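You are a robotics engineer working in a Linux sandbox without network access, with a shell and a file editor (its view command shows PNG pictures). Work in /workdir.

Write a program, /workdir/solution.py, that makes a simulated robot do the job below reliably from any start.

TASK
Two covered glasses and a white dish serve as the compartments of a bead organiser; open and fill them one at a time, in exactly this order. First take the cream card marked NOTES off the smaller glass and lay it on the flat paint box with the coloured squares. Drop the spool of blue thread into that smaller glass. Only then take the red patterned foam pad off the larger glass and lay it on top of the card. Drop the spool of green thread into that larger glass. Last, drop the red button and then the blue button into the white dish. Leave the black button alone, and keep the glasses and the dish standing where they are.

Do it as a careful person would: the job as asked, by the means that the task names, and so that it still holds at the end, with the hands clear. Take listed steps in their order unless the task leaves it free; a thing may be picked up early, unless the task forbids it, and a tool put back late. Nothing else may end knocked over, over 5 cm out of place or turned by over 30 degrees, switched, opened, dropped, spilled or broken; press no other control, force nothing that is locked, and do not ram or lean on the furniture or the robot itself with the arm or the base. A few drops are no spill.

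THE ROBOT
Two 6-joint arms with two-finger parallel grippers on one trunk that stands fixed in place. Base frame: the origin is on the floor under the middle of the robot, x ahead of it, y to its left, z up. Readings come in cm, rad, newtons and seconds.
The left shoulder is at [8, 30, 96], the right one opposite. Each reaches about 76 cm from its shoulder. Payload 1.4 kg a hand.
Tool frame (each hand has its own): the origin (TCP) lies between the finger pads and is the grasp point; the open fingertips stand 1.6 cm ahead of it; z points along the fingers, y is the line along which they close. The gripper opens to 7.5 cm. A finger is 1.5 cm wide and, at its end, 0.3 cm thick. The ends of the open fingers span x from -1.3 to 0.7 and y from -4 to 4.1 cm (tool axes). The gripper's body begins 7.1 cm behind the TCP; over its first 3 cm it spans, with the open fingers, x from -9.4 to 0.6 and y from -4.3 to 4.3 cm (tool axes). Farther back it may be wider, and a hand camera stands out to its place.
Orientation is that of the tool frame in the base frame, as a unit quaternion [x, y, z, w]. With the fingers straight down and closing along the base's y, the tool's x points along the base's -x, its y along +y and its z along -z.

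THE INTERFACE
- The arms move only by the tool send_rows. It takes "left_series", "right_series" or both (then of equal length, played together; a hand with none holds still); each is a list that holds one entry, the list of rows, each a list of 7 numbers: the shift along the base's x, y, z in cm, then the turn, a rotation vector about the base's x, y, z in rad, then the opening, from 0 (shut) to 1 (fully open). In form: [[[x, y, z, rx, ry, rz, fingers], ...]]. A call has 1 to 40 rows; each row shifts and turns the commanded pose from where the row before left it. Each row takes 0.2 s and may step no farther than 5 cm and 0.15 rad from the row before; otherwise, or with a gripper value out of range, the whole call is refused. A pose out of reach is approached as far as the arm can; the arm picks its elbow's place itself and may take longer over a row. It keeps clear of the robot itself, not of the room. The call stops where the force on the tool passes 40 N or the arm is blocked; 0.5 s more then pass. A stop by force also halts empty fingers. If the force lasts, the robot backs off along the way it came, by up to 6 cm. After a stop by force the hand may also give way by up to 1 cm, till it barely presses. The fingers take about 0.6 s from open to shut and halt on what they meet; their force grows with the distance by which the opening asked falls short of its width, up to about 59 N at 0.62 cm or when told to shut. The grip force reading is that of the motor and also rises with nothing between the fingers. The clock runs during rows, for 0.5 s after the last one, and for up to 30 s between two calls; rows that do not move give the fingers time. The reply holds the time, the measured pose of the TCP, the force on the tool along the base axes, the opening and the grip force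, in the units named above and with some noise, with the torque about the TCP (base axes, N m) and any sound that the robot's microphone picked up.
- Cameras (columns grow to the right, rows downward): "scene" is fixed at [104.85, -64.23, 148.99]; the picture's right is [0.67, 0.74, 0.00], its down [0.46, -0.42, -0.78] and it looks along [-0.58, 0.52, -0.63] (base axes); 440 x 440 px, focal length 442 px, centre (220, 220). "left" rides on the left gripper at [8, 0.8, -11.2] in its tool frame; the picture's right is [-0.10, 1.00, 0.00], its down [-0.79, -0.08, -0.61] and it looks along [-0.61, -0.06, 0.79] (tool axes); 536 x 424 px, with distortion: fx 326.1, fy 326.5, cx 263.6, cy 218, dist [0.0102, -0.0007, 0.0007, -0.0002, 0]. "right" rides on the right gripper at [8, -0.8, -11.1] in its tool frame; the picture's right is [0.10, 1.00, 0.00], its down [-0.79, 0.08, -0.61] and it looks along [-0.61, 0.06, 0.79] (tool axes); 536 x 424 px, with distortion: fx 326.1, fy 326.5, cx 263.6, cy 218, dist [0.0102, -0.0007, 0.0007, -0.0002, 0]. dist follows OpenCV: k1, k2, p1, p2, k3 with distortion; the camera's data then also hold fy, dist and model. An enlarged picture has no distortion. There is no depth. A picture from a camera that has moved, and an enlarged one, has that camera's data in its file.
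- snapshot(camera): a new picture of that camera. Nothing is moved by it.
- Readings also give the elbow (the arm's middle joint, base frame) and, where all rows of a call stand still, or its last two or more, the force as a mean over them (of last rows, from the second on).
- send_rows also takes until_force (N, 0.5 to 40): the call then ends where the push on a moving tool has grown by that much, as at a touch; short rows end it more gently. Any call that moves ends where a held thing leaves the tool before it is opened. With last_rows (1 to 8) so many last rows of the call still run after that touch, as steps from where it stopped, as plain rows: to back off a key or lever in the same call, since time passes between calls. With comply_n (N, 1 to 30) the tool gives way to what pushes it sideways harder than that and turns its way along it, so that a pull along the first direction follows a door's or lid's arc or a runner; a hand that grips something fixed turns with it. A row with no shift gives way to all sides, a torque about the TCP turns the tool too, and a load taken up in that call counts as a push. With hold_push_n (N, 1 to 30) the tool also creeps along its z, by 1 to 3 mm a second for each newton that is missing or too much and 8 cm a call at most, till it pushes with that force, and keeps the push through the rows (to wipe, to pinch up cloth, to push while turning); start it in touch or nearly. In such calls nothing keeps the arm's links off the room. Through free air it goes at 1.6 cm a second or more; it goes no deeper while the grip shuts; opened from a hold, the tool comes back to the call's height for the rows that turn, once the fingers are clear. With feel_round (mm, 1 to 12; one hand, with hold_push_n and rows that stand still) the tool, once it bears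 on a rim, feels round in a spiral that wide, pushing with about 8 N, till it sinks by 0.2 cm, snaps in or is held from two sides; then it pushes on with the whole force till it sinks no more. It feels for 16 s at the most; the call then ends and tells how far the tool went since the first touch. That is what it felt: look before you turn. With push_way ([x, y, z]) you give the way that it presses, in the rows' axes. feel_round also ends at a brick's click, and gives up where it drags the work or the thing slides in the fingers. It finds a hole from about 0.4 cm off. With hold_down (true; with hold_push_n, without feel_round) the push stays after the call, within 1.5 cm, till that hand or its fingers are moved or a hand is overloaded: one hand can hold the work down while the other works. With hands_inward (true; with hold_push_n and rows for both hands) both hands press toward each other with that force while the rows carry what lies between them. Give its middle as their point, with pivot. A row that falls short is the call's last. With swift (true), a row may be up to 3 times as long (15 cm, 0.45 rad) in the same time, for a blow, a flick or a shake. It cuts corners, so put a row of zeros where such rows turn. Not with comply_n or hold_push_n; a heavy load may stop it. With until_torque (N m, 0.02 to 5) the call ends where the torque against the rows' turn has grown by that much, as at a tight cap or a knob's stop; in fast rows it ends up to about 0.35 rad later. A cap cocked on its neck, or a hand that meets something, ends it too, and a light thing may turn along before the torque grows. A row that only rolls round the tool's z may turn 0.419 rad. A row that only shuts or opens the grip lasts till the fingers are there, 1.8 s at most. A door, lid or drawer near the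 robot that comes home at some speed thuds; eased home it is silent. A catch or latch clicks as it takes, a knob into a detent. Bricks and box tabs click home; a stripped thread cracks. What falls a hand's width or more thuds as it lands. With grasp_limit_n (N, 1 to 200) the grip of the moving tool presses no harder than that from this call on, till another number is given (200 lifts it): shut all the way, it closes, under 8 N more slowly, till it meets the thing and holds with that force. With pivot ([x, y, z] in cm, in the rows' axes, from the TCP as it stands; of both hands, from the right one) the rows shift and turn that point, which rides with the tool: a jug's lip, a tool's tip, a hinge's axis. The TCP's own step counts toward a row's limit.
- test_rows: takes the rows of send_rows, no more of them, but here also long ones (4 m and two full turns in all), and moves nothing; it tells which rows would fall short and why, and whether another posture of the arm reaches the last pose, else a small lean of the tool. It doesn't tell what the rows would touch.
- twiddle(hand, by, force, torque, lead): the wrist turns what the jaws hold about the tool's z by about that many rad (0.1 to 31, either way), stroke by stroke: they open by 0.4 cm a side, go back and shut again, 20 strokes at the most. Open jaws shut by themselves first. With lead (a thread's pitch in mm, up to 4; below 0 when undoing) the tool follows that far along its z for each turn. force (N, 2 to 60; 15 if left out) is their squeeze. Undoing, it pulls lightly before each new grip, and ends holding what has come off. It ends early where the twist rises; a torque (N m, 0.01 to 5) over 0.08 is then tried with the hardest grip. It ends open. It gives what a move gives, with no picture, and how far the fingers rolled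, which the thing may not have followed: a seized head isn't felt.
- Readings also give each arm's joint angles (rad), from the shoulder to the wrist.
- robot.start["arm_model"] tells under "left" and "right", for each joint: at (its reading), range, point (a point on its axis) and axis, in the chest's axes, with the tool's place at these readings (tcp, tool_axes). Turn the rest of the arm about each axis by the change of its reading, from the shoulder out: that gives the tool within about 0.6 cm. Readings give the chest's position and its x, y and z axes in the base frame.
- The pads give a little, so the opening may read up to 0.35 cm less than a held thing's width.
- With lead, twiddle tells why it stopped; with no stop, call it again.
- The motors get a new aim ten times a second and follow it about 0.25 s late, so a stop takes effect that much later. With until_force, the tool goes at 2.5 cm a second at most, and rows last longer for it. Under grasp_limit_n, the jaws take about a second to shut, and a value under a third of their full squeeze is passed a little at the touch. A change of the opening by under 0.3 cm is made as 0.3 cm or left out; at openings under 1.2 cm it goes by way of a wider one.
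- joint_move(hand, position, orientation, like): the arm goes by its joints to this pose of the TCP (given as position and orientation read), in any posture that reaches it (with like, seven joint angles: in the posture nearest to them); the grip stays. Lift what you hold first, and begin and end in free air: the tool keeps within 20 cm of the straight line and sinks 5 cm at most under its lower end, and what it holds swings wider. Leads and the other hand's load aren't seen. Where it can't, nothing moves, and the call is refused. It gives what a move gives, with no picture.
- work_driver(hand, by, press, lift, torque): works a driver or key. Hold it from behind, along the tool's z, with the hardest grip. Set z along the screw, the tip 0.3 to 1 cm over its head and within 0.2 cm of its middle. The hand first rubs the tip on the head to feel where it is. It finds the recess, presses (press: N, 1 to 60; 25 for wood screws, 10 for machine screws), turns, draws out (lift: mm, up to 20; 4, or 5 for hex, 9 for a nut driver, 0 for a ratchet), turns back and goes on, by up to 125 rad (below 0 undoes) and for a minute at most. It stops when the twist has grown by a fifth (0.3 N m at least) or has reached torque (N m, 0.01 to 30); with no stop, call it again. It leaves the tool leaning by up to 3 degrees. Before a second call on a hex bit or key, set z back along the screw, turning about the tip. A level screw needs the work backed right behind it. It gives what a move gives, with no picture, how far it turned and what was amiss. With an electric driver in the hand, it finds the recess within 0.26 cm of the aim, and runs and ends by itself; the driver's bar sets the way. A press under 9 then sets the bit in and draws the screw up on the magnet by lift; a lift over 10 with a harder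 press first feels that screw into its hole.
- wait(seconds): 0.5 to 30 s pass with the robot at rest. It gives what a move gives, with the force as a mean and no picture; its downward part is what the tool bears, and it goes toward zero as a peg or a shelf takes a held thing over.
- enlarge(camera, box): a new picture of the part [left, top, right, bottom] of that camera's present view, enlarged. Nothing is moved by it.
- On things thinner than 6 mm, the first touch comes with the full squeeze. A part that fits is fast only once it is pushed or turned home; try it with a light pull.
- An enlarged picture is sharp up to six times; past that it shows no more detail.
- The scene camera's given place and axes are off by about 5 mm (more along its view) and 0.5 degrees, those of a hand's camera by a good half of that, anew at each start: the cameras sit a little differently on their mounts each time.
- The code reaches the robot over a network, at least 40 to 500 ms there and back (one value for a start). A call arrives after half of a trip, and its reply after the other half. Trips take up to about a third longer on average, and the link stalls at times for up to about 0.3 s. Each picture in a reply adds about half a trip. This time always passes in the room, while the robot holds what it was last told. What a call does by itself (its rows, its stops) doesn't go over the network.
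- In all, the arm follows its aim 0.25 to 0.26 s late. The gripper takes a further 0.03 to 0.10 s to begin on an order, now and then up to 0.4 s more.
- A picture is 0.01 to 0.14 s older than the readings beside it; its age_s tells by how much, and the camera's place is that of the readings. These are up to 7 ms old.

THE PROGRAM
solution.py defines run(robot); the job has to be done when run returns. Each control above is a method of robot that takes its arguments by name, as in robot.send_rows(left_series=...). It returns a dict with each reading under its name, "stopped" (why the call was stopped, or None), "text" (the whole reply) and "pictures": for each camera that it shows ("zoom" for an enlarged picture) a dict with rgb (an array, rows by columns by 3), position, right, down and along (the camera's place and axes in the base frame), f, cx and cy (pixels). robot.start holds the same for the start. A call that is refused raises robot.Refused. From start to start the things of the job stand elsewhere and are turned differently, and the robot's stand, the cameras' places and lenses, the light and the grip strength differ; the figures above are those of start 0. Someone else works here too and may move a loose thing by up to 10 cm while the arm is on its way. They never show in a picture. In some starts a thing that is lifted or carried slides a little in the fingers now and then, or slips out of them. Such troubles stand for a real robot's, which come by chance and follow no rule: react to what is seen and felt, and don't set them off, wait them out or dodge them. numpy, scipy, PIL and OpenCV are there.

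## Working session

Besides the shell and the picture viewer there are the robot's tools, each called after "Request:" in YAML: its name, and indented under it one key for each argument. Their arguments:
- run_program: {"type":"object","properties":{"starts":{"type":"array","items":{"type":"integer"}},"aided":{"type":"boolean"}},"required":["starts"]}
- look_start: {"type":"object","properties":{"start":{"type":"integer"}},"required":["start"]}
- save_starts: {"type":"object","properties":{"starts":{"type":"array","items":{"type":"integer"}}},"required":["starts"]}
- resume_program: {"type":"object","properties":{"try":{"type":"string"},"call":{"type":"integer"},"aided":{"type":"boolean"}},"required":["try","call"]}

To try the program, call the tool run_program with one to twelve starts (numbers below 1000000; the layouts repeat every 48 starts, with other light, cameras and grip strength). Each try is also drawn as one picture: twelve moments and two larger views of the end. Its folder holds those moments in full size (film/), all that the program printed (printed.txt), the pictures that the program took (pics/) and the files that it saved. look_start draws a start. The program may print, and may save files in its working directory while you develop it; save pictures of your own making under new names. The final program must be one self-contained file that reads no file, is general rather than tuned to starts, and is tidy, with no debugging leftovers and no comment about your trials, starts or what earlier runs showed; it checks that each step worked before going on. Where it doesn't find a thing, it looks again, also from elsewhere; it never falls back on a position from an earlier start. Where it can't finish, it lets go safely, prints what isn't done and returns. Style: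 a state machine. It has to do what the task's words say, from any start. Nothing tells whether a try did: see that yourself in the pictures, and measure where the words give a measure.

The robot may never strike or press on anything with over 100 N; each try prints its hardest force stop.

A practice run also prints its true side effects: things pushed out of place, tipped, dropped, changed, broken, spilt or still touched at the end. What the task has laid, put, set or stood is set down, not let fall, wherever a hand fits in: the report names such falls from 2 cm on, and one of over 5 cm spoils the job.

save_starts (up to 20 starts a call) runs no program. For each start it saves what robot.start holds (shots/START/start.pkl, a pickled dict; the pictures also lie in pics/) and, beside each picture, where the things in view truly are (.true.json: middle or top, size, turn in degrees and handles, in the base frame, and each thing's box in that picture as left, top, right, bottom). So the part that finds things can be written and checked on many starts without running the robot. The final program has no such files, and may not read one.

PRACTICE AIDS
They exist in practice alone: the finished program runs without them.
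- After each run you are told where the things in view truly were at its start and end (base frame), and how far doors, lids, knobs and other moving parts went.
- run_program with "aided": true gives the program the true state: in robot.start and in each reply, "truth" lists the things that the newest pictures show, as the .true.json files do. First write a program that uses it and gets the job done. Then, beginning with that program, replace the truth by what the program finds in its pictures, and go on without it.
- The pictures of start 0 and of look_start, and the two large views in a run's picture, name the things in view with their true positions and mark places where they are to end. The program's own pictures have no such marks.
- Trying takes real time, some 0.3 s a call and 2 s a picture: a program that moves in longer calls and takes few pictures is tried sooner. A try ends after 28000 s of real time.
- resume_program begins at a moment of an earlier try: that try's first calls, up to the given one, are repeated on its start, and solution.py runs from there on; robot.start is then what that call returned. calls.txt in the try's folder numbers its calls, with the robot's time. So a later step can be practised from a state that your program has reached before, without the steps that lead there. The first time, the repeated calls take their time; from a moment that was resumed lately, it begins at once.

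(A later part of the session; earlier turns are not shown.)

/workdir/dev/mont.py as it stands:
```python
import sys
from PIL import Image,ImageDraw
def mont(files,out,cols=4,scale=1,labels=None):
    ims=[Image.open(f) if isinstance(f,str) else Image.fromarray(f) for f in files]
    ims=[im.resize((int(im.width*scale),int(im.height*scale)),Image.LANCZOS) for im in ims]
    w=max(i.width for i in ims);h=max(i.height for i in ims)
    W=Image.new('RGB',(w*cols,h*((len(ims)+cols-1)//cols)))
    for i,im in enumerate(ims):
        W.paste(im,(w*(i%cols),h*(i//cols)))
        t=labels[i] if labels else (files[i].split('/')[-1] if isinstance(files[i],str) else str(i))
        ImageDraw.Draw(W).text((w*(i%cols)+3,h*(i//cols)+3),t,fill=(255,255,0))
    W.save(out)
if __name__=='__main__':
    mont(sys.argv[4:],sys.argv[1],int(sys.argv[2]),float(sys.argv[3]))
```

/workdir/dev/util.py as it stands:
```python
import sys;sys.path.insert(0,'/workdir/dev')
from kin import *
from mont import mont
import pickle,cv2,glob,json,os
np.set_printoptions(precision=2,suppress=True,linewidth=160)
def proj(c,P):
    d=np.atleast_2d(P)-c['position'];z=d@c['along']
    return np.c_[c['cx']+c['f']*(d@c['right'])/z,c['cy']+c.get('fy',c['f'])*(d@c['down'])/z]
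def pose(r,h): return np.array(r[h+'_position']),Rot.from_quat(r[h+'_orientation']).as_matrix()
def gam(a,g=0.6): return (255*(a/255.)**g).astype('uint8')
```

View /workdir/pics/a.png

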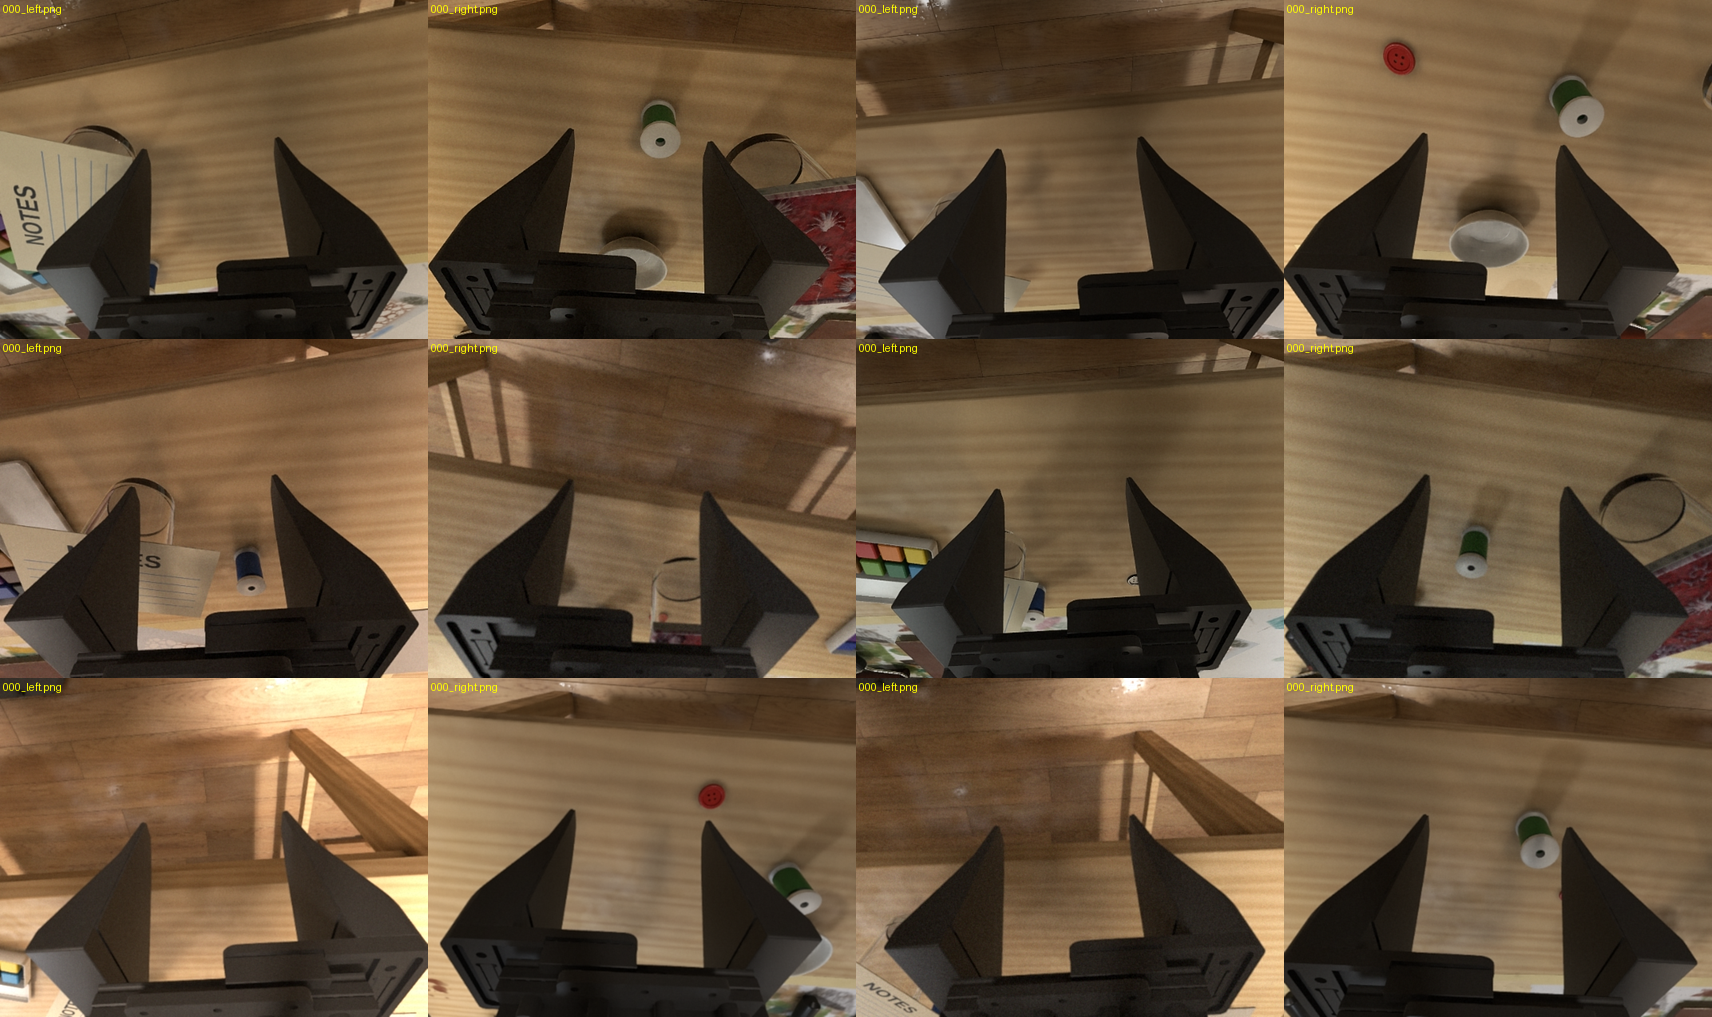

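```bash
cd /workdir && cat > dev/kin2.py <<'E'
import numpy as np
from scipy.spatial.transform import Rotation as Rot
UPPER=26.4; FORE=np.hypot(24.5,6.0); BEND=np.arctan2(6.0,24.5); WRIST=7.4; HAND=np.array([4.4,0,16.63])
LIM=np.array([[-2.58,2.58],[-1.536,2.059],[0.035-np.pi/2,3.054-np.pi/2],[-1.536,1.536],[-1.536,1.536],[-2.059,2.059]])
BASE={'left':np.array([6.,30,96]),'right':np.array([6.,-30,96])}
FWD=np.array([[0,0,1.],[0,1,0],[-1,0,0]])
def turn(ax,a):
    a=np.asarray(a,float);c,s=np.cos(a),np.sin(a);M=np.zeros(a.shape+(3,3));i,j=(ax+1)%3,(ax+2)%3
    M[...,ax,ax]=1;M[...,i,i]=c;M[...,j,j]=c;M[...,i,j]=-s;M[...,j,i]=s
    return M
def fk(h,q,full=False):
    q=np.asarray(q,float)
    R1=turn(2,q[...,0]);S=BASE[h]+R1@[2.,0,0]
    R2=R1@turn(1,q[...,1]);E=S+R2@[0,0,UPPER]
    R3=R2@turn(1,q[...,2]);W=E+R3@[24.5,0,6.]
    R4=R3@turn(1,q[...,3]);V=W+R4@[WRIST,0,0]
    R5=R4@turn(2,q[...,4]);R=R5@turn(0,q[...,5])@FWD
    p=V+R@HAND
    if full: return p,R,np.stack([BASE[h]+0*S,S,E,W,V,V],-2),np.stack([R1[...,2],R1[...,1],R1[...,1],R1[...,1],R4[...,2],R5[...,0]],-2)
    return p,R
def ik(h,p,R):
    V=p-R@HAND-BASE[h];a=np.arctan2(V[...,1],V[...,0])
    M=turn(2,-a)@R@FWD.T
    yaw=np.arcsin(np.clip(M[...,1,0],-1,1));pit=np.arctan2(-M[...,2,0],M[...,0,0]);roll=np.arctan2(-M[...,1,2],M[...,1,1])
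    r=np.hypot(V[...,0],V[...,1])-2-WRIST*np.cos(pit);z=V[...,2]+WRIST*np.sin(pit);d=np.hypot(r,z)
    with np.errstate(invalid='ignore'):
        sh=np.arctan2(r,z)-np.arccos((d*d+UPPER**2-FORE**2)/(2*d*UPPER))
        el=np.arccos((d*d-UPPER**2-FORE**2)/(2*UPPER*FORE))-np.pi/2+BEND
    return np.stack([a,sh,el,pit-sh-el,yaw,roll],-1)
def qread(r,h):
    q=np.array(r[h+'_joint angles'])[[0,1,3,4,5,6]]-[0,0,np.pi/2,0,np.pi/2,0]
    return q*([-1,1,1,1,1,-1] if h=='left' else [1,1,1,1,-1,1])
def margin(q): return np.nan_to_num(np.minimum(q-LIM[:,0],LIM[:,1]-q).min(-1),nan=-1)
E
cat > dev/explib.py <<'E'
import pickle,time
HP=np.array([[0,4,1.6],[0,-4,1.6],[0.7,6.5,-6],[0.7,-6.5,-6],[-9.4,6.5,-6],[-9.4,-6.5,-6],[9.5,2,-10],[9.5,-2,-10],[9.5,0,-13],[-4.4,4,-19],[-4.4,-4,-19],[0,0,-19],[-9,0,-19]])
class X:
    def __init__(s,robot):
        s.r=robot; s.last=robot.start; s.log=[('start',{},robot.start)]
        s.cmd={h:ik(h,*s.pose(h)) for h in('left','right')}
        s.g={'left':1.,'right':1.}
    def pose(s,h): return np.array(s.last[h+'_position']),Rot.from_quat(s.last[h+'_orientation']).as_matrix()
    def call(s,name,tag=None,**k):
        try: r=getattr(s.r,name)(**k)
        except s.r.Refused as e:
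            print('REFUSED',name,tag,e); return None
        s.log.append((name,dict(k,tag=tag,cmd=dict(s.cmd)),r))
        if 'left_position' in r: s.last=r
        return r
    def movej(s,goal,tag=None,hold=0,n=None,**k):
        if n is None:
            n=1
            while True:
                ok=True
                for h,q in goal.items():
                    p,R=fk(h,np.linspace(s.cmd[h],q,n+1))
                    if np.linalg.norm(np.diff(p,axis=0),axis=1).max()>4 or Rot.from_matrix(R[1:]@R[:-1].transpose(0,2,1)).magnitude().max()>0.14: ok=False
                if ok:break
                n+=1
        rows={}
        for h,q in goal.items():
            p,R=fk(h,np.linspace(s.cmd[h],q,n+1))
            rows[h]=np.c_[np.diff(p,axis=0),Rot.from_matrix(R[1:]@R[:-1].transpose(0,2,1)).as_rotvec(),np.full(n,s.g[h])].tolist()+[[0,0,0,0,0,0,s.g[h]]]*hold
            s.cmd[h]=np.array(q)
        for i in range(0,n+hold,40):
            r=s.call('send_rows',tag,**{h+'_series':[rows[h][i:i+40]] for h in goal},**k)
            if r and (r['stopped'] or 'reach' in r['text']): print('!!',tag,r['stopped'],[l for l in r['text'].split('\n') if 'reach' in l])
        return r
    def save(s): pickle.dump(s.log,open('log.pkl','wb'))
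    def zoom(s,cam,P,half,tag=None):
        c=s.r.start['pictures'][cam]; d=np.array(P)-c['position']; z=d@c['along']
        u=c['cx']+c['f']*(d@c['right'])/z; v=c['cy']+c['f']*(d@c['down'])/z; w=half*c['f']/z
        u=np.clip(u,w,440-w);v=np.clip(v,w,440-w)
        return s.call('enlarge',tag,camera=cam,box=[int(u-w),int(v-w),int(u-w)+int(2*w),int(v-w)+int(2*w)])
DOWN=np.diag([-1.,1,-1])
def low(h,q):
    p,R=fk(h,q);return (p[...,None,:]+HP@np.swapaxes(R,-1,-2))
E
cat > dev/e2.py <<'E'
def run(robot):
    x=X(robot);rng=np.random.default_rng(1)
    T=[t for t in robot.start['truth'] if 'size' in t]
    goal={}
    for h in('left','right'):
        p,R=x.pose(h);goal[h]=ik(h,p+[0,0,10],R)
    x.movej(goal,'up')
    for t in T:
        if 'brayer' not in t['name']: x.zoom('scene',t['centre'],max(6,max(t['size'])*0.7),t['name'])
    for it in range(24):
        goal={}
        for h in('left','right'):
            sg=1 if h=='left' else -1
            q=rng.uniform(LIM[:,0]+0.15,LIM[:,1]-0.15,(60000,6));q[:,0]*=0.4
            p,R=fk(h,q);P=low(h,q)
            cam=p+R@[8,0,-11.2];al=R@[-0.35,0,0.937]
            ok=(P[...,2].min(-1)>94.5)&(p[:,2]<108)&((sg*P[...,1]).min(-1)>4)&(P[...,0].min(-1)>20)&(R[:,2,2]<0)
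            sc=0
            for t in T:
                d=np.array(t['centre'])-cam;n=np.linalg.norm(d,axis=1)
                sc=sc+((d*al).sum(1)/n>np.cos(0.36))*(n<50)*(3 if t['name'] in('paint box','chipboard journal card','damask foam stamp') else 1)
            for i in np.flatnonzero(ok&(sc>=5)):
                PP=low(h,np.linspace(x.cmd[h],q[i],20))
                if PP[...,2].min()>94 and (sg*PP[...,1]).min()>3: goal[h]=q[i];break
        if not goal: continue
        x.movej(goal,f'p{it}',hold=2)
        for h in goal: x.call('snapshot',f'p{it}',camera=h)
    x.save()
E
cat dev/kin2.py dev/explib.py dev/e2.py > solution.py
sed -i 's/from kin import \*/from kin2 import */' dev/util.py
python3 - <<'E'
import sys;sys.path.insert(0,'dev')
from util import *
np.set_printoptions(precision=4)
L=pickle.load(open('runs/004_start0/log.pkl','rb'))
for n,k,r in L[3:12]:
    if 'right_position' in r: print(ik('right',*pose(r,'right'))-qread(r,'right'))
for s in (0,1,5,7,48):
  d=pickle.load(open(f'shots/{s}/start.pkl','rb'))
  print(ik('left',*pose(d,'left'))-qread(d,'left'),qread(d,'left'))
  for h in('left','right'):
    m=d['arm_model'][h];R=np.array(m['tool_axes']).T;p=np.array(m['tcp'])+[0,0,96];c=d['pictures'][h]
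    print(s,h,R.T@(c['position']-p),R.T@c['right'],R.T@c['along'])
E
```

```text
[ 0.0009 -0.0005  0.0003  0.002  -0.0019 -0.0008]
[ 0.0001  0.0003  0.0008  0.0009 -0.      0.0011]
[-0.0003 -0.0011  0.0001 -0.0004 -0.001   0.0001]
[-0.0006  0.0016 -0.0022  0.0033  0.002  -0.0013]
[ 0.0007  0.0005 -0.0005  0.0007 -0.0001 -0.0013] [ 0.005   0.466   0.0502  1.072  -0.0038  0.005 ]
0 left [  8.0889   0.8373 -11.1385] [-0.0976  0.9952 -0.0006] [-0.6095 -0.0592  0.7906]
0 right [  7.9726  -0.8201 -11.1012] [ 0.0973  0.9951 -0.0003] [-0.6095  0.0597  0.7905]
[-0.0008 -0.0014  0.0004 -0.0014  0.0008 -0.0008] [-0.009   0.464   0.0542  1.051   0.0072  0.005 ]
1 left [  8.0777   0.8392 -11.1397] [-0.0976  0.9952 -0.0009] [-0.6099 -0.0591  0.7903]
1 right [  8.0156  -0.8152 -11.0726] [ 0.0971  0.9953 -0.0007] [-0.6103  0.0601  0.79  ]
[ 0.0007  0.001  -0.0026  0.0011 -0.0002 -0.0003] [ 0.913   0.468   0.0682  1.037  -0.0038  0.908 ]
5 left [  8.079   0.858 -11.152] [-0.0967  0.9953  0.0008] [-0.6091 -0.0599  0.7908]
5 right [  7.9797  -0.819  -11.0997] [0.0983 0.9952 0.0006] [-0.6091  0.0596  0.791 ]
[ 0.     -0.0005 -0.0004 -0.0011 -0.0006  0.0001] [1.082  0.405  0.1412 1.018  0.0142 1.08  ]
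7 left [  8.085    0.8532 -11.1377] [-0.098   0.9952  0.0002] [-0.6085 -0.0601  0.7913]
7 right [  7.9617  -0.7995 -11.1   ] [ 0.0969  0.9953 -0.0004] [-0.6084  0.0597  0.7912]
[ 0.     -0.0012  0.0013 -0.0015  0.0009 -0.    ] [0.005  0.463  0.0492 1.072  0.0052 0.005 ]
48 left [  8.075    0.8407 -11.152 ] [-0.097   0.9953 -0.0008] [-0.6095 -0.0587  0.7906]
48 right [  7.9745  -0.8117 -11.1351] [ 0.0979  0.9952 -0.0008] [-0.61    0.0606  0.79  ]
```

Request:
run_program:
  starts: [0,4,12,26]
  aided: true

```text
start 0: the program ran to its end; ended at 128 s after 84 calls; force stops 0; side effects: none; picture: runs/005_start0/film.png
truly, at the start (base frame, cm): chipboard journal card middle [57.1, 22.3, 88.1], turned -59.0 degrees; paint box middle [46.8, 2.4, 80.8], turned 12.0 degrees; thread spool middle [39.3, 24.2, 82.1], turned -42.0 degrees; glass of colour wash middle [57.1, 22.3, 84.0], turned -149.0 degrees; damask foam stamp middle [46.2, -26.1, 89.6], turned -143.0 degrees; thread spool middle [44.9, -46.3, 82.1], turned 5.0 degrees; rinse glass middle [46.2, -26.1, 84.6], turned -143.0 degrees; button middle [47.6, -36.0, 80.2], turned -168.0 degrees; glue dish middle [60.8, -47.4, 81.5], turned -99.0 degrees; button middle [43.4, -15.6, 80.2], turned -30.0 degrees; button middle [59.0, 33.3, 80.2], turned -90.0 degrees
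truly, at the end (base frame, cm): chipboard journal card middle [57.1, 22.3, 88.1], turned -59.0 degrees; paint box middle [46.8, 2.4, 80.8], turned 12.0 degrees; thread spool middle [39.3, 24.2, 82.1], turned -42.0 degrees; glass of colour wash middle [57.1, 22.3, 84.0], turned -149.0 degrees; damask foam stamp middle [46.2, -26.1, 89.6], turned -143.0 degrees; thread spool middle [44.9, -46.3, 82.1], turned 5.0 degrees; rinse glass middle [46.2, -26.1, 84.6], turned -143.0 degrees; button middle [47.6, -36.0, 80.2], turned -168.0 degrees; glue dish middle [60.8, -47.4, 81.5], turned -99.0 degrees; button middle [43.4, -15.6, 80.2], turned -30.0 degrees; button middle [59.0, 33.3, 80.2], turned -90.0 degrees; spare black brayer middle [76.8, -49.0, 81.3], turned -87.0 degrees; bottom tea-dyed page middle [81.0, -28.5, 80.0], its own corners [[66.7, -18.2, 80.0], [67.4, -39.8, 80.1], [95.3, -38.8, 80.0], [94.6, -17.2, 80.0]], 100% lying open; middle tea-dyed page middle [81.3, -28.9, 80.1], its own corners [[67.4, -18.0, 80.0], [67.3, -39.6, 80.1], [95.2, -39.8, 80.0], [95.3, -18.2, 80.1]], 100% lying open; top tea-dyed page middle [81.6, -29.3, 80.1], its own corners [[68.2, -17.8, 80.1], [67.1, -39.4, 80.1], [95.0, -40.8, 80.1], [96.1, -19.2, 80.1]], 100% lying open
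truly, parts that move: spare black brayer roller turns from 0 (shut) to 360 (open) degrees: 0 at the start, 0 to 0 on the way, 0 at the end

start 4: the program ran to its end; ended at 121 s after 84 calls; force stops 0; side effects: none; picture: runs/005_start4/film.png
truly, at the start (base frame, cm): chipboard journal card middle [51.9, 21.9, 88.1], turned 160.0 degrees; paint box middle [54.3, 5.9, 80.8], turned -106.0 degrees; thread spool middle [60.1, 25.0, 82.1], turned 123.0 degrees; glass of colour wash middle [51.9, 21.9, 84.0], turned 69.0 degrees; damask foam stamp middle [43.8, -17.0, 89.6], turned -130.0 degrees; thread spool middle [49.3, -31.1, 82.1], turned -167.0 degrees; rinse glass middle [43.8, -17.0, 84.6], turned -130.0 degrees; button middle [47.3, -37.1, 80.2], turned -36.0 degrees; glue dish middle [61.2, -41.3, 81.5], turned 112.0 degrees; button middle [42.7, -4.3, 80.2], turned 128.0 degrees; button middle [59.0, 38.0, 80.2], turned -90.0 degrees; sienna brayer middle [77.5, -9.0, 81.3], turned -89.0 degrees; bottom tea-dyed page middle [81.0, -33.5, 80.0], its own corners [[66.7, -23.2, 80.0], [67.4, -44.8, 80.1], [95.3, -43.8, 80.0], [94.6, -22.2, 80.0]], 100% lying open; middle tea-dyed page middle [81.3, -33.9, 80.1], its own corners [[67.4, -23.0, 80.0], [67.3, -44.6, 80.1], [95.2, -44.8, 80.0], [95.3, -23.2, 80.1]], 100% lying open; spare black brayer middle [76.8, -54.0, 81.3], turned -87.0 degrees; top tea-dyed page middle [81.6, -34.3, 80.1], its own corners [[68.2, -22.8, 80.1], [67.1, -44.4, 80.1], [95.0, -45.8, 80.1], [96.1, -24.2, 80.1]], 100% lying open
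truly, at the end (base frame, cm): chipboard journal card middle [51.9, 21.9, 88.1], turned 160.0 degrees; paint box middle [54.3, 5.9, 80.8], turned -106.0 degrees; thread spool middle [60.1, 25.0, 82.1], turned 123.0 degrees; glass of colour wash middle [51.9, 21.9, 84.0], turned 69.0 degrees; damask foam stamp middle [43.8, -17.0, 89.6], turned -130.0 degrees; thread spool middle [49.3, -31.1, 82.1], turned -167.0 degrees; rinse glass middle [43.8, -17.0, 84.6], turned -130.0 degrees; button middle [47.3, -37.1, 80.2], turned -36.0 degrees; glue dish middle [61.2, -41.3, 81.5], turned 112.0 degrees; button middle [42.7, -4.3, 80.2], turned 128.0 degrees; button middle [59.0, 38.0, 80.2], turned -90.0 degrees
truly, parts that move: sienna brayer roller turns from 0 (shut) to 360 (open) degrees: 0 at the start, 0 to 0 on the way, 0 at the end

start 12: the program ran to its end; ended at 126 s after 84 calls; force stops 0; side effects: none; picture: runs/005_start12/film.png
truly, at the start (base frame, cm): chipboard journal card middle [55.4, 24.6, 88.1], turned 108.0 degrees; paint box middle [55.0, 7.8, 80.8], turned -14.0 degrees; thread spool middle [59.6, 33.0, 82.1], turned -111.0 degrees; glass of colour wash middle [55.4, 24.6, 84.0], turned 18.0 degrees; damask foam stamp middle [56.6, -7.5, 89.6], turned 120.0 degrees; thread spool middle [41.7, -9.1, 82.1], turned -163.0 degrees; rinse glass middle [56.6, -7.5, 84.6], turned 120.0 degrees; button middle [41.7, -13.9, 80.2], turned -136.0 degrees; glue dish middle [53.6, -35.5, 81.5], turned 58.0 degrees; button middle [39.1, 1.1, 80.2], turned -17.0 degrees; button middle [59.0, 47.1, 80.2], turned -90.0 degrees; spare black brayer middle [76.8, -49.0, 81.3], turned -87.0 degrees; bottom tea-dyed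 page middle [81.0, -28.5, 80.0], its own corners [[66.7, -18.2, 80.0], [67.4, -39.8, 80.1], [95.3, -38.8, 80.0], [94.6, -17.2, 80.0]], 100% lying open; middle tea-dyed page middle [81.3, -28.9, 80.1], its own corners [[67.4, -18.0, 80.0], [67.3, -39.6, 80.1], [95.2, -39.8, 80.0], [95.3, -18.2, 80.1]], 100% lying open; top tea-dyed page middle [81.6, -29.3, 80.1], its own corners [[68.2, -17.8, 80.1], [67.1, -39.4, 80.1], [95.0, -40.8, 80.1], [96.1, -19.2, 80.1]], 100% lying open; sienna brayer middle [77.5, -4.0, 81.3], turned -89.0 degrees
truly, at the end (base frame, cm): chipboard journal card middle [55.4, 24.6, 88.1], turned 108.0 degrees; paint box middle [55.0, 7.8, 80.8], turned -14.0 degrees; thread spool middle [59.6, 33.0, 82.1], turned -111.0 degrees; glass of colour wash middle [55.4, 24.6, 84.0], turned 18.0 degrees; damask foam stamp middle [56.6, -7.5, 89.6], turned 120.0 degrees; thread spool middle [41.7, -9.1, 82.1], turned -163.0 degrees; rinse glass middle [56.6, -7.5, 84.6], turned 120.0 degrees; button middle [41.7, -13.9, 80.2], turned -136.0 degrees; glue dish middle [53.6, -35.5, 81.5], turned 58.0 degrees; button middle [39.1, 1.1, 80.2], turned -17.0 degrees; button middle [59.0, 47.1, 80.2], turned -90.0 degrees; spare black brayer middle [76.8, -49.0, 81.3], turned -87.0 degrees; bottom tea-dyed page middle [81.0, -28.5, 80.0], its own corners [[66.7, -18.2, 80.0], [67.4, -39.8, 80.1], [95.3, -38.8, 80.0], [94.6, -17.2, 80.0]], 100% lying open; middle tea-dyed page middle [81.3, -28.9, 80.1], its own corners [[67.4, -18.0, 80.0], [67.3, -39.6, 80.1], [95.2, -39.8, 80.0], [95.3, -18.2, 80.1]], 100% lying open; top tea-dyed page middle [81.6, -29.3, 80.1], its own corners [[68.2, -17.8, 80.1], [67.1, -39.4, 80.1], [95.0, -40.8, 80.1], [96.1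, -19.2, 80.1]], 100% lying open; sienna brayer middle [77.5, -4.0, 81.3], turned -89.0 degrees
truly, parts that move: sienna brayer roller turns from 0 (shut) to 360 (open) degrees: 0 at the start, 0 to 0 on the way, 0 at the end

start 26: the program ran to its end; ended at 118 s after 84 calls; force stops 0; side effects: none; picture: runs/005_start26/film.png
truly, at the start (base frame, cm): chipboard journal card middle [51.6, 35.7, 88.1], turned 17.0 degrees; paint box middle [51.7, 7.3, 80.8], turned -13.0 degrees; thread spool middle [41.6, 35.0, 82.1], turned 88.0 degrees; glass of colour wash middle [51.6, 35.7, 84.0], turned -73.0 degrees; damask foam stamp middle [44.0, -19.1, 89.6], turned 73.0 degrees; thread spool middle [52.2, -20.0, 82.1], turned -72.0 degrees; rinse glass middle [44.0, -19.1, 84.6], turned 73.0 degrees; button middle [44.8, -32.0, 80.2], turned 155.0 degrees; glue dish middle [55.5, -34.0, 81.5], turned -126.0 degrees; button middle [38.2, 3.2, 80.2], turned 32.0 degrees; button middle [55.7, 43.0, 80.2], turned -90.0 degrees; sienna brayer middle [77.5, -14.0, 81.3], turned -89.0 degrees; bottom tea-dyed page middle [81.0, -38.5, 80.0], its own corners [[66.7, -28.2, 80.0], [67.4, -49.8, 80.1], [95.3, -48.8, 80.0], [94.6, -27.2, 80.0]], 100% lying open; middle tea-dyed page middle [81.3, -38.9, 80.1], its own corners [[67.4, -28.0, 80.0], [67.3, -49.6, 80.1], [95.2, -49.8, 80.0], [95.3, -28.2, 80.1]], 100% lying open; top tea-dyed page middle [81.6, -39.3, 80.1], its own corners [[68.2, -27.8, 80.1], [67.1, -49.4, 80.1], [95.0, -50.8, 80.1], [96.1, -29.2, 80.1]], 100% lying open
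truly, at the end (base frame, cm): chipboard journal card middle [51.6, 35.7, 88.1], turned 17.0 degrees; paint box middle [51.7, 7.3, 80.8], turned -13.0 degrees; thread spool middle [41.6, 35.0, 82.1], turned 88.0 degrees; glass of colour wash middle [51.6, 35.7, 84.0], turned -73.0 degrees; damask foam stamp middle [44.0, -19.1, 89.6], turned 73.0 degrees; thread spool middle [52.2, -20.0, 82.1], turned -72.0 degrees; rinse glass middle [44.0, -19.1, 84.6], turned 73.0 degrees; button middle [44.8, -32.0, 80.2], turned 155.0 degrees; glue dish middle [55.5, -34.0, 81.5], turned -126.0 degrees; button middle [38.2, 3.2, 80.2], turned 32.0 degrees; button middle [55.7, 43.0, 80.2], turned -90.0 degrees
```

```bash
cd /workdir; cat runs/005_start*/printed.txt | cut -c1-200| head; python3 - <<'E'
import sys;sys.path.insert(0,'dev')
from util import *
fs=sorted(glob.glob('runs/005_start0/pics/*zoom.png'))
mont(fs,'pics/a.png',4,1)
fs=sorted(glob.glob('runs/005_start4/pics/*left.png')+glob.glob('runs/005_start4/pics/*right.png'))[2:14]
mont(fs,'pics/b.png',4,0.85)
E
```

```text
(no output)
```

View /workdir/pics/a.png

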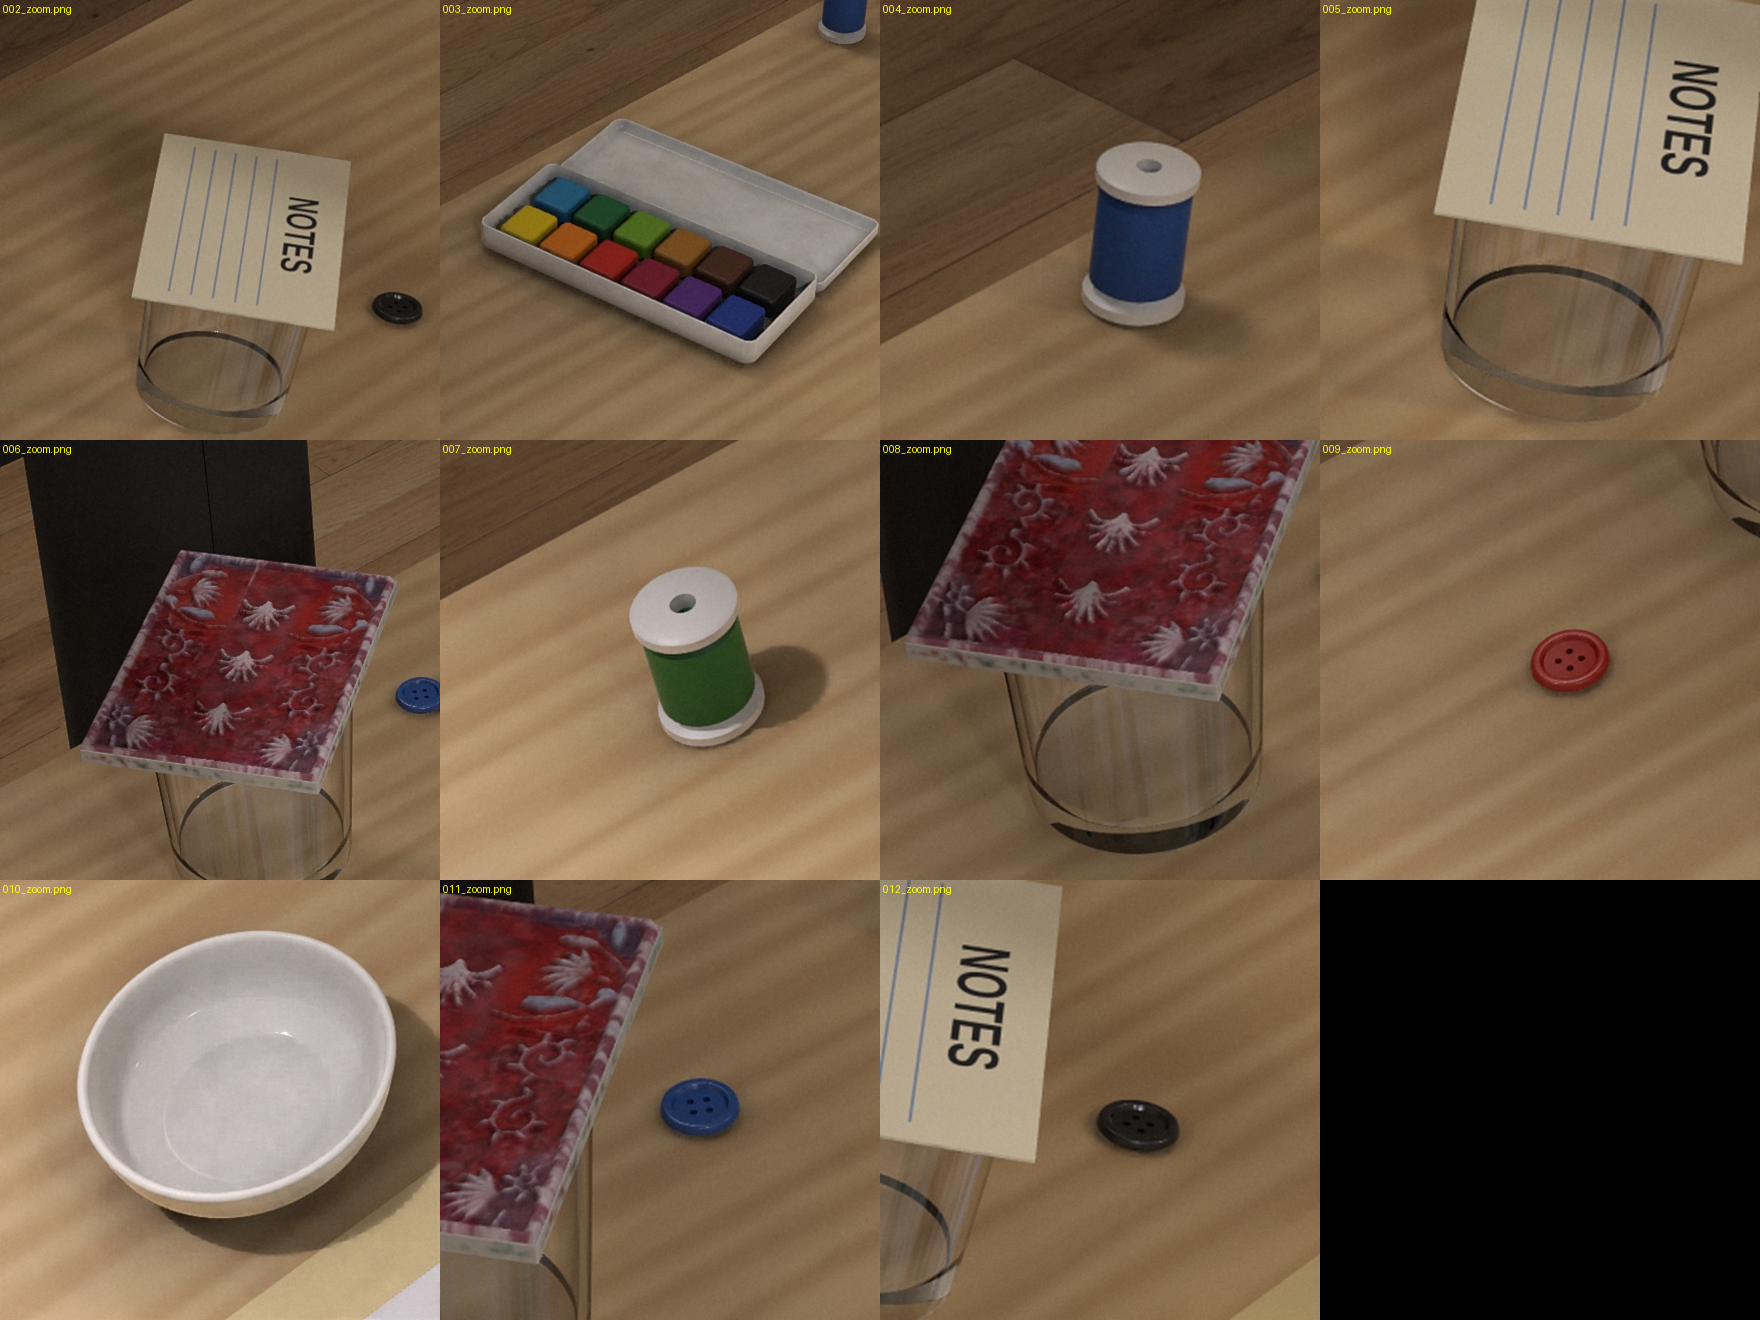

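View /workdir/pics/b.png

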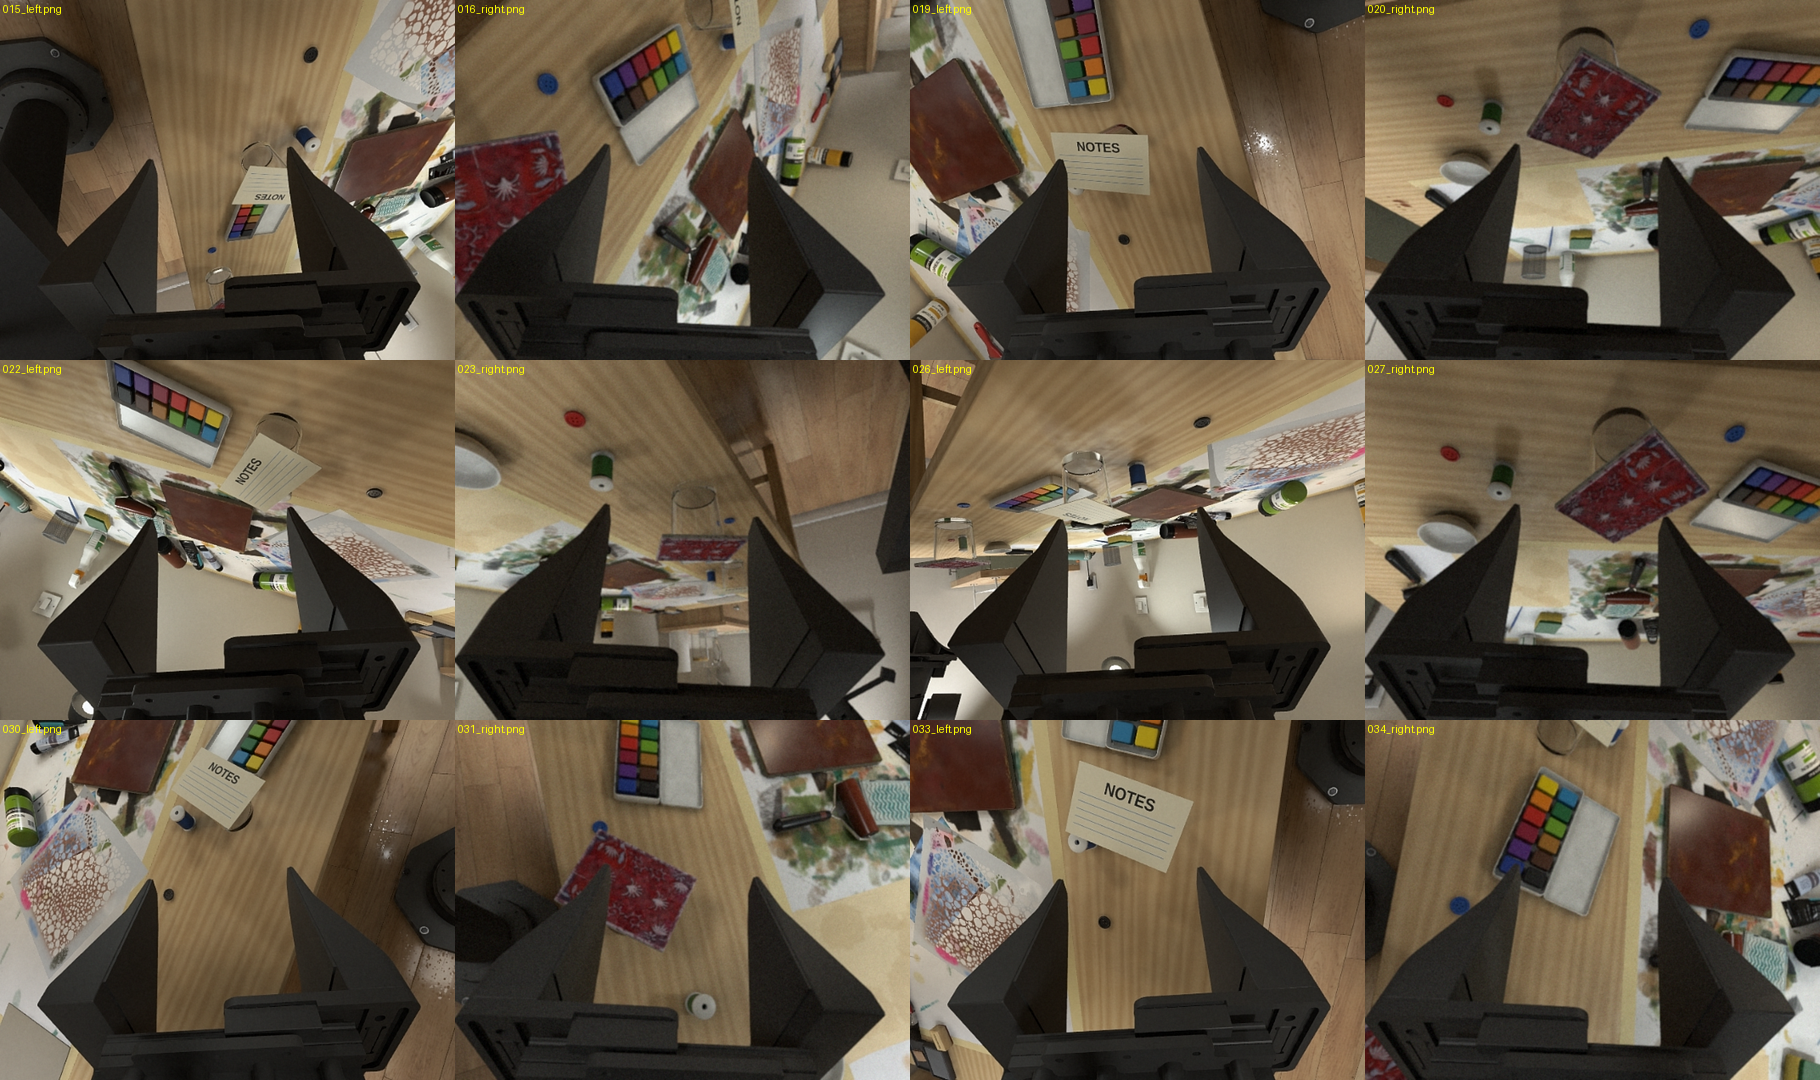

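```bash
cd /workdir && cat > dev/truecam.py <<'E'
from util import *
from scipy.optimize import least_squares
def circ(r,z,n=48):
    a=np.linspace(0,2*np.pi,n,endpoint=False);return np.c_[r*np.cos(a),r*np.sin(a),np.full(n,z)]
def shape(t):
    n=t['name'];s=np.array(t['size'])/2
    if n in('chipboard journal card','damask foam stamp'): P=np.array([[i,j,k] for i in(-1,1) for j in(-1,1) for k in(-1,1)])*s
    elif n=='thread spool': P=np.r_[circ(1.4,-2.15),circ(1.4,2.15)]
    elif n=='button': P=np.r_[circ(1.05,-.2),circ(1.05,.2)]
    elif n=='glue dish': P=np.r_[circ(4.25,1.4),circ(3.5,-.3),circ(2.3,-1.5)]
    else: return None
    return P@turn(2,np.radians(t['yaw'])).T+t['centre']
def camR(c): return np.array([c['right'],c['down'],c['along']]).T
def projd(c,pos,R,P):
    d=(P-pos)@R;x=d[:,:2]/d[:,2:];r2=(x*x).sum(1,keepdims=True)
    if 'dist' in c: x=x*(1+c['dist'][0]*r2+c['dist'][1]*r2*r2)
    return x*[c['f'],c.get('fy',c['f'])]+[c['cx'],c['cy']]
def obs_of(c,truth):
    O=[];H,W=c['rgb'].shape[:2]
    for t in truth:
        if 'box' not in t or 'size' not in t or t.get('tilt',0)>1: continue
        P=shape(t);b=np.array(t['box'],float)
        if P is None or b[0]<=0 or b[1]<=0 or b[2]>=W-1 or b[3]>=H-1: continue
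        O.append((P,b,t['name']))
    return O
def boxres(c,pos,R,O):
    out=[]
    for P,b,n in O:
        u=projd(c,pos,R,P);out.append(np.r_[u.min(0),u.max(0)]-b)
    return np.array(out)
if __name__=='__main__':
    L=pickle.load(open('/workdir/runs/005_start4/log.pkl','rb'))
    for n,k,r in L[14:22]:
        if n=='snapshot':
            c=r['pictures'][k['camera']];print([ (t['name'][:8],t.get('box')) for t in r['truth']])
            O=obs_of(c,r['truth'])
            if len(O)<2: continue
            f=lambda x:boxres(c,c['position']+x[:3],Rot.from_rotvec(x[3:]).as_matrix()@camR(c),O).ravel()
            s=least_squares(f,np.zeros(6),loss='soft_l1');s=least_squares(f,s.x,loss='cauchy')
            print(s.x[:3],np.degrees(s.x[3:]),s.fun.reshape(-1,4).round(1).tolist())
E
python3 dev/truecam.py; ls runs/005_start4/pics | head -50 | tail -12
```

```text
[('chipboar', None), ('paint bo', None), ('thread s', None), ('glass of', None), ('damask f', None), ('thread s', None), ('rinse gl', None), ('button', None), ('glue dis', None), ('button', None), ('button', None), ('sienna b', None)]
[('chipboar', None), ('paint bo', None), ('thread s', None), ('glass of', None), ('damask f', None), ('thread s', None), ('rinse gl', None), ('button', None), ('glue dis', None), ('button', None), ('button', None), ('sienna b', None)]
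[('chipboar', None), ('paint bo', None), ('thread s', None), ('glass of', None), ('damask f', None), ('thread s', None), ('rinse gl', None), ('button', None), ('glue dis', None), ('button', None), ('button', None)]
[('chipboar', None), ('paint bo', None), ('thread s', None), ('glass of', None), ('damask f', None), ('thread s', None), ('rinse gl', None), ('button', None), ('glue dis', None), ('button', None), ('button', None)]
[('chipboar', None), ('paint bo', None), ('thread s', None), ('glass of', None), ('damask f', None), ('thread s', None), ('rinse gl', None), ('button', None), ('glue dis', None), ('button', None), ('button', None)]
[('chipboar', None), ('paint bo', None), ('thread s', None), ('glass of', None), ('damask f', None), ('thread s', None), ('rinse gl', None), ('button', None), ('glue dis', None), ('button', None), ('button', None)]
023_right.json
023_right.png
026_left.json
026_left.png
027_right.json
027_right.png
030_left.json
030_left.png
031_right.json
031_right.png
033_left.json
033_left.png
```

```bash
cd /workdir
python3 -c "import matplotlib; print(matplotlib.__version__)"; python3 -c "import sklearn" ; python3 -c "import torch"; python3 -c "import pyflakes"; python3 - <<'E'
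import sys;sys.path.insert(0,'dev')
from truecam import *
# rectified top views of the paint box, card and pad from the enlargements
ims=[]
for s in (0,4,12,26):
    L=pickle.load(open(f'runs/005_start{s}/log.pkl','rb'))
    T={t['name']:t for t in L[0][2]['truth']}
    c0=L[0][2]['pictures']['scene'];tr=json.load(open(f'shots/{s}/pics/000_scene.true.json'))['things']
    O=obs_of(c0,tr)
    f=lambda x:np.r_[boxres(c0,c0['position']+x[:3],Rot.from_rotvec(x[3:]).as_matrix()@camR(c0),O).ravel()-[0,0,0.,0.]*len(O),x[:3]/1.,x[3:]/0.02]
    x=least_squares(f,np.zeros(6),loss='soft_l1').x;r_=least_squares(f,x,loss='cauchy');x=r_.x;print(x[:3],np.degrees(x[3:]),np.median(r_.fun[:-6].reshape(-1,4),0))
    for n,k,r in L:
        if n=='enlarge' and k['tag']=='paint box':
            c=r['pictures']['zoom'];t=T[k['tag']]
            gx,gy=np.meshgrid(np.arange(-10,10,0.025),np.arange(8,-8,-0.025))
            P=np.c_[gx.ravel(),gy.ravel(),0*gx.ravel()+0.7]@turn(2,np.radians(t['yaw'])).T+t['centre']
            u=projd(c,c['position']+x[:3],Rot.from_rotvec(x[3:]).as_matrix()@camR(c),P).reshape(*gx.shape,2).astype('f4')
            im=cv2.remap(c['rgb'],u[...,0]-.5,u[...,1]-.5,cv2.INTER_CUBIC)
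            im[::40,::4]=255;im[::4,::40]=255;im[320]=(255,0,0);im[:,400]=(255,0,0)
            ims.append(im)
mont(ims,'pics/a.png',2)
E
```

```text
[ 0.28 -0.38  0.17] [0.03 0.16 0.42] [ 0.03 -0.33  0.02  0.3 ]
[ 0.42  0.04 -0.19] [-0.05 -0.13  0.23] [ 0.11 -0.17 -0.13  0.19]
[0.28 0.25 0.12] [-0.08 -0.16  0.28] [ 0.05 -0.4  -0.    0.3 ]
[ 0.24 -0.19  0.89] [-0.16  0.21  0.03] [-0.03 -0.02  0.03  0.1 ]Traceback (most recent call last):
  File "<string>", line 1, in <module>
    import matplotlib; print(matplotlib.__version__)
    ^^^^^^^^^^^^^^^^^
ModuleNotFoundError: No module named 'matplotlib'
Traceback (most recent call last):
  File "<string>", line 1, in <module>
    import sklearn
ModuleNotFoundError: No module named 'sklearn'
Traceback (most recent call last):
  File "<string>", line 1, in <module>
    import torch
ModuleNotFoundError: No module named 'torch'
Traceback (most recent call last):
  File "<string>", line 1, in <module>
    import pyflakes
ModuleNotFoundError: No module named 'pyflakes'
```

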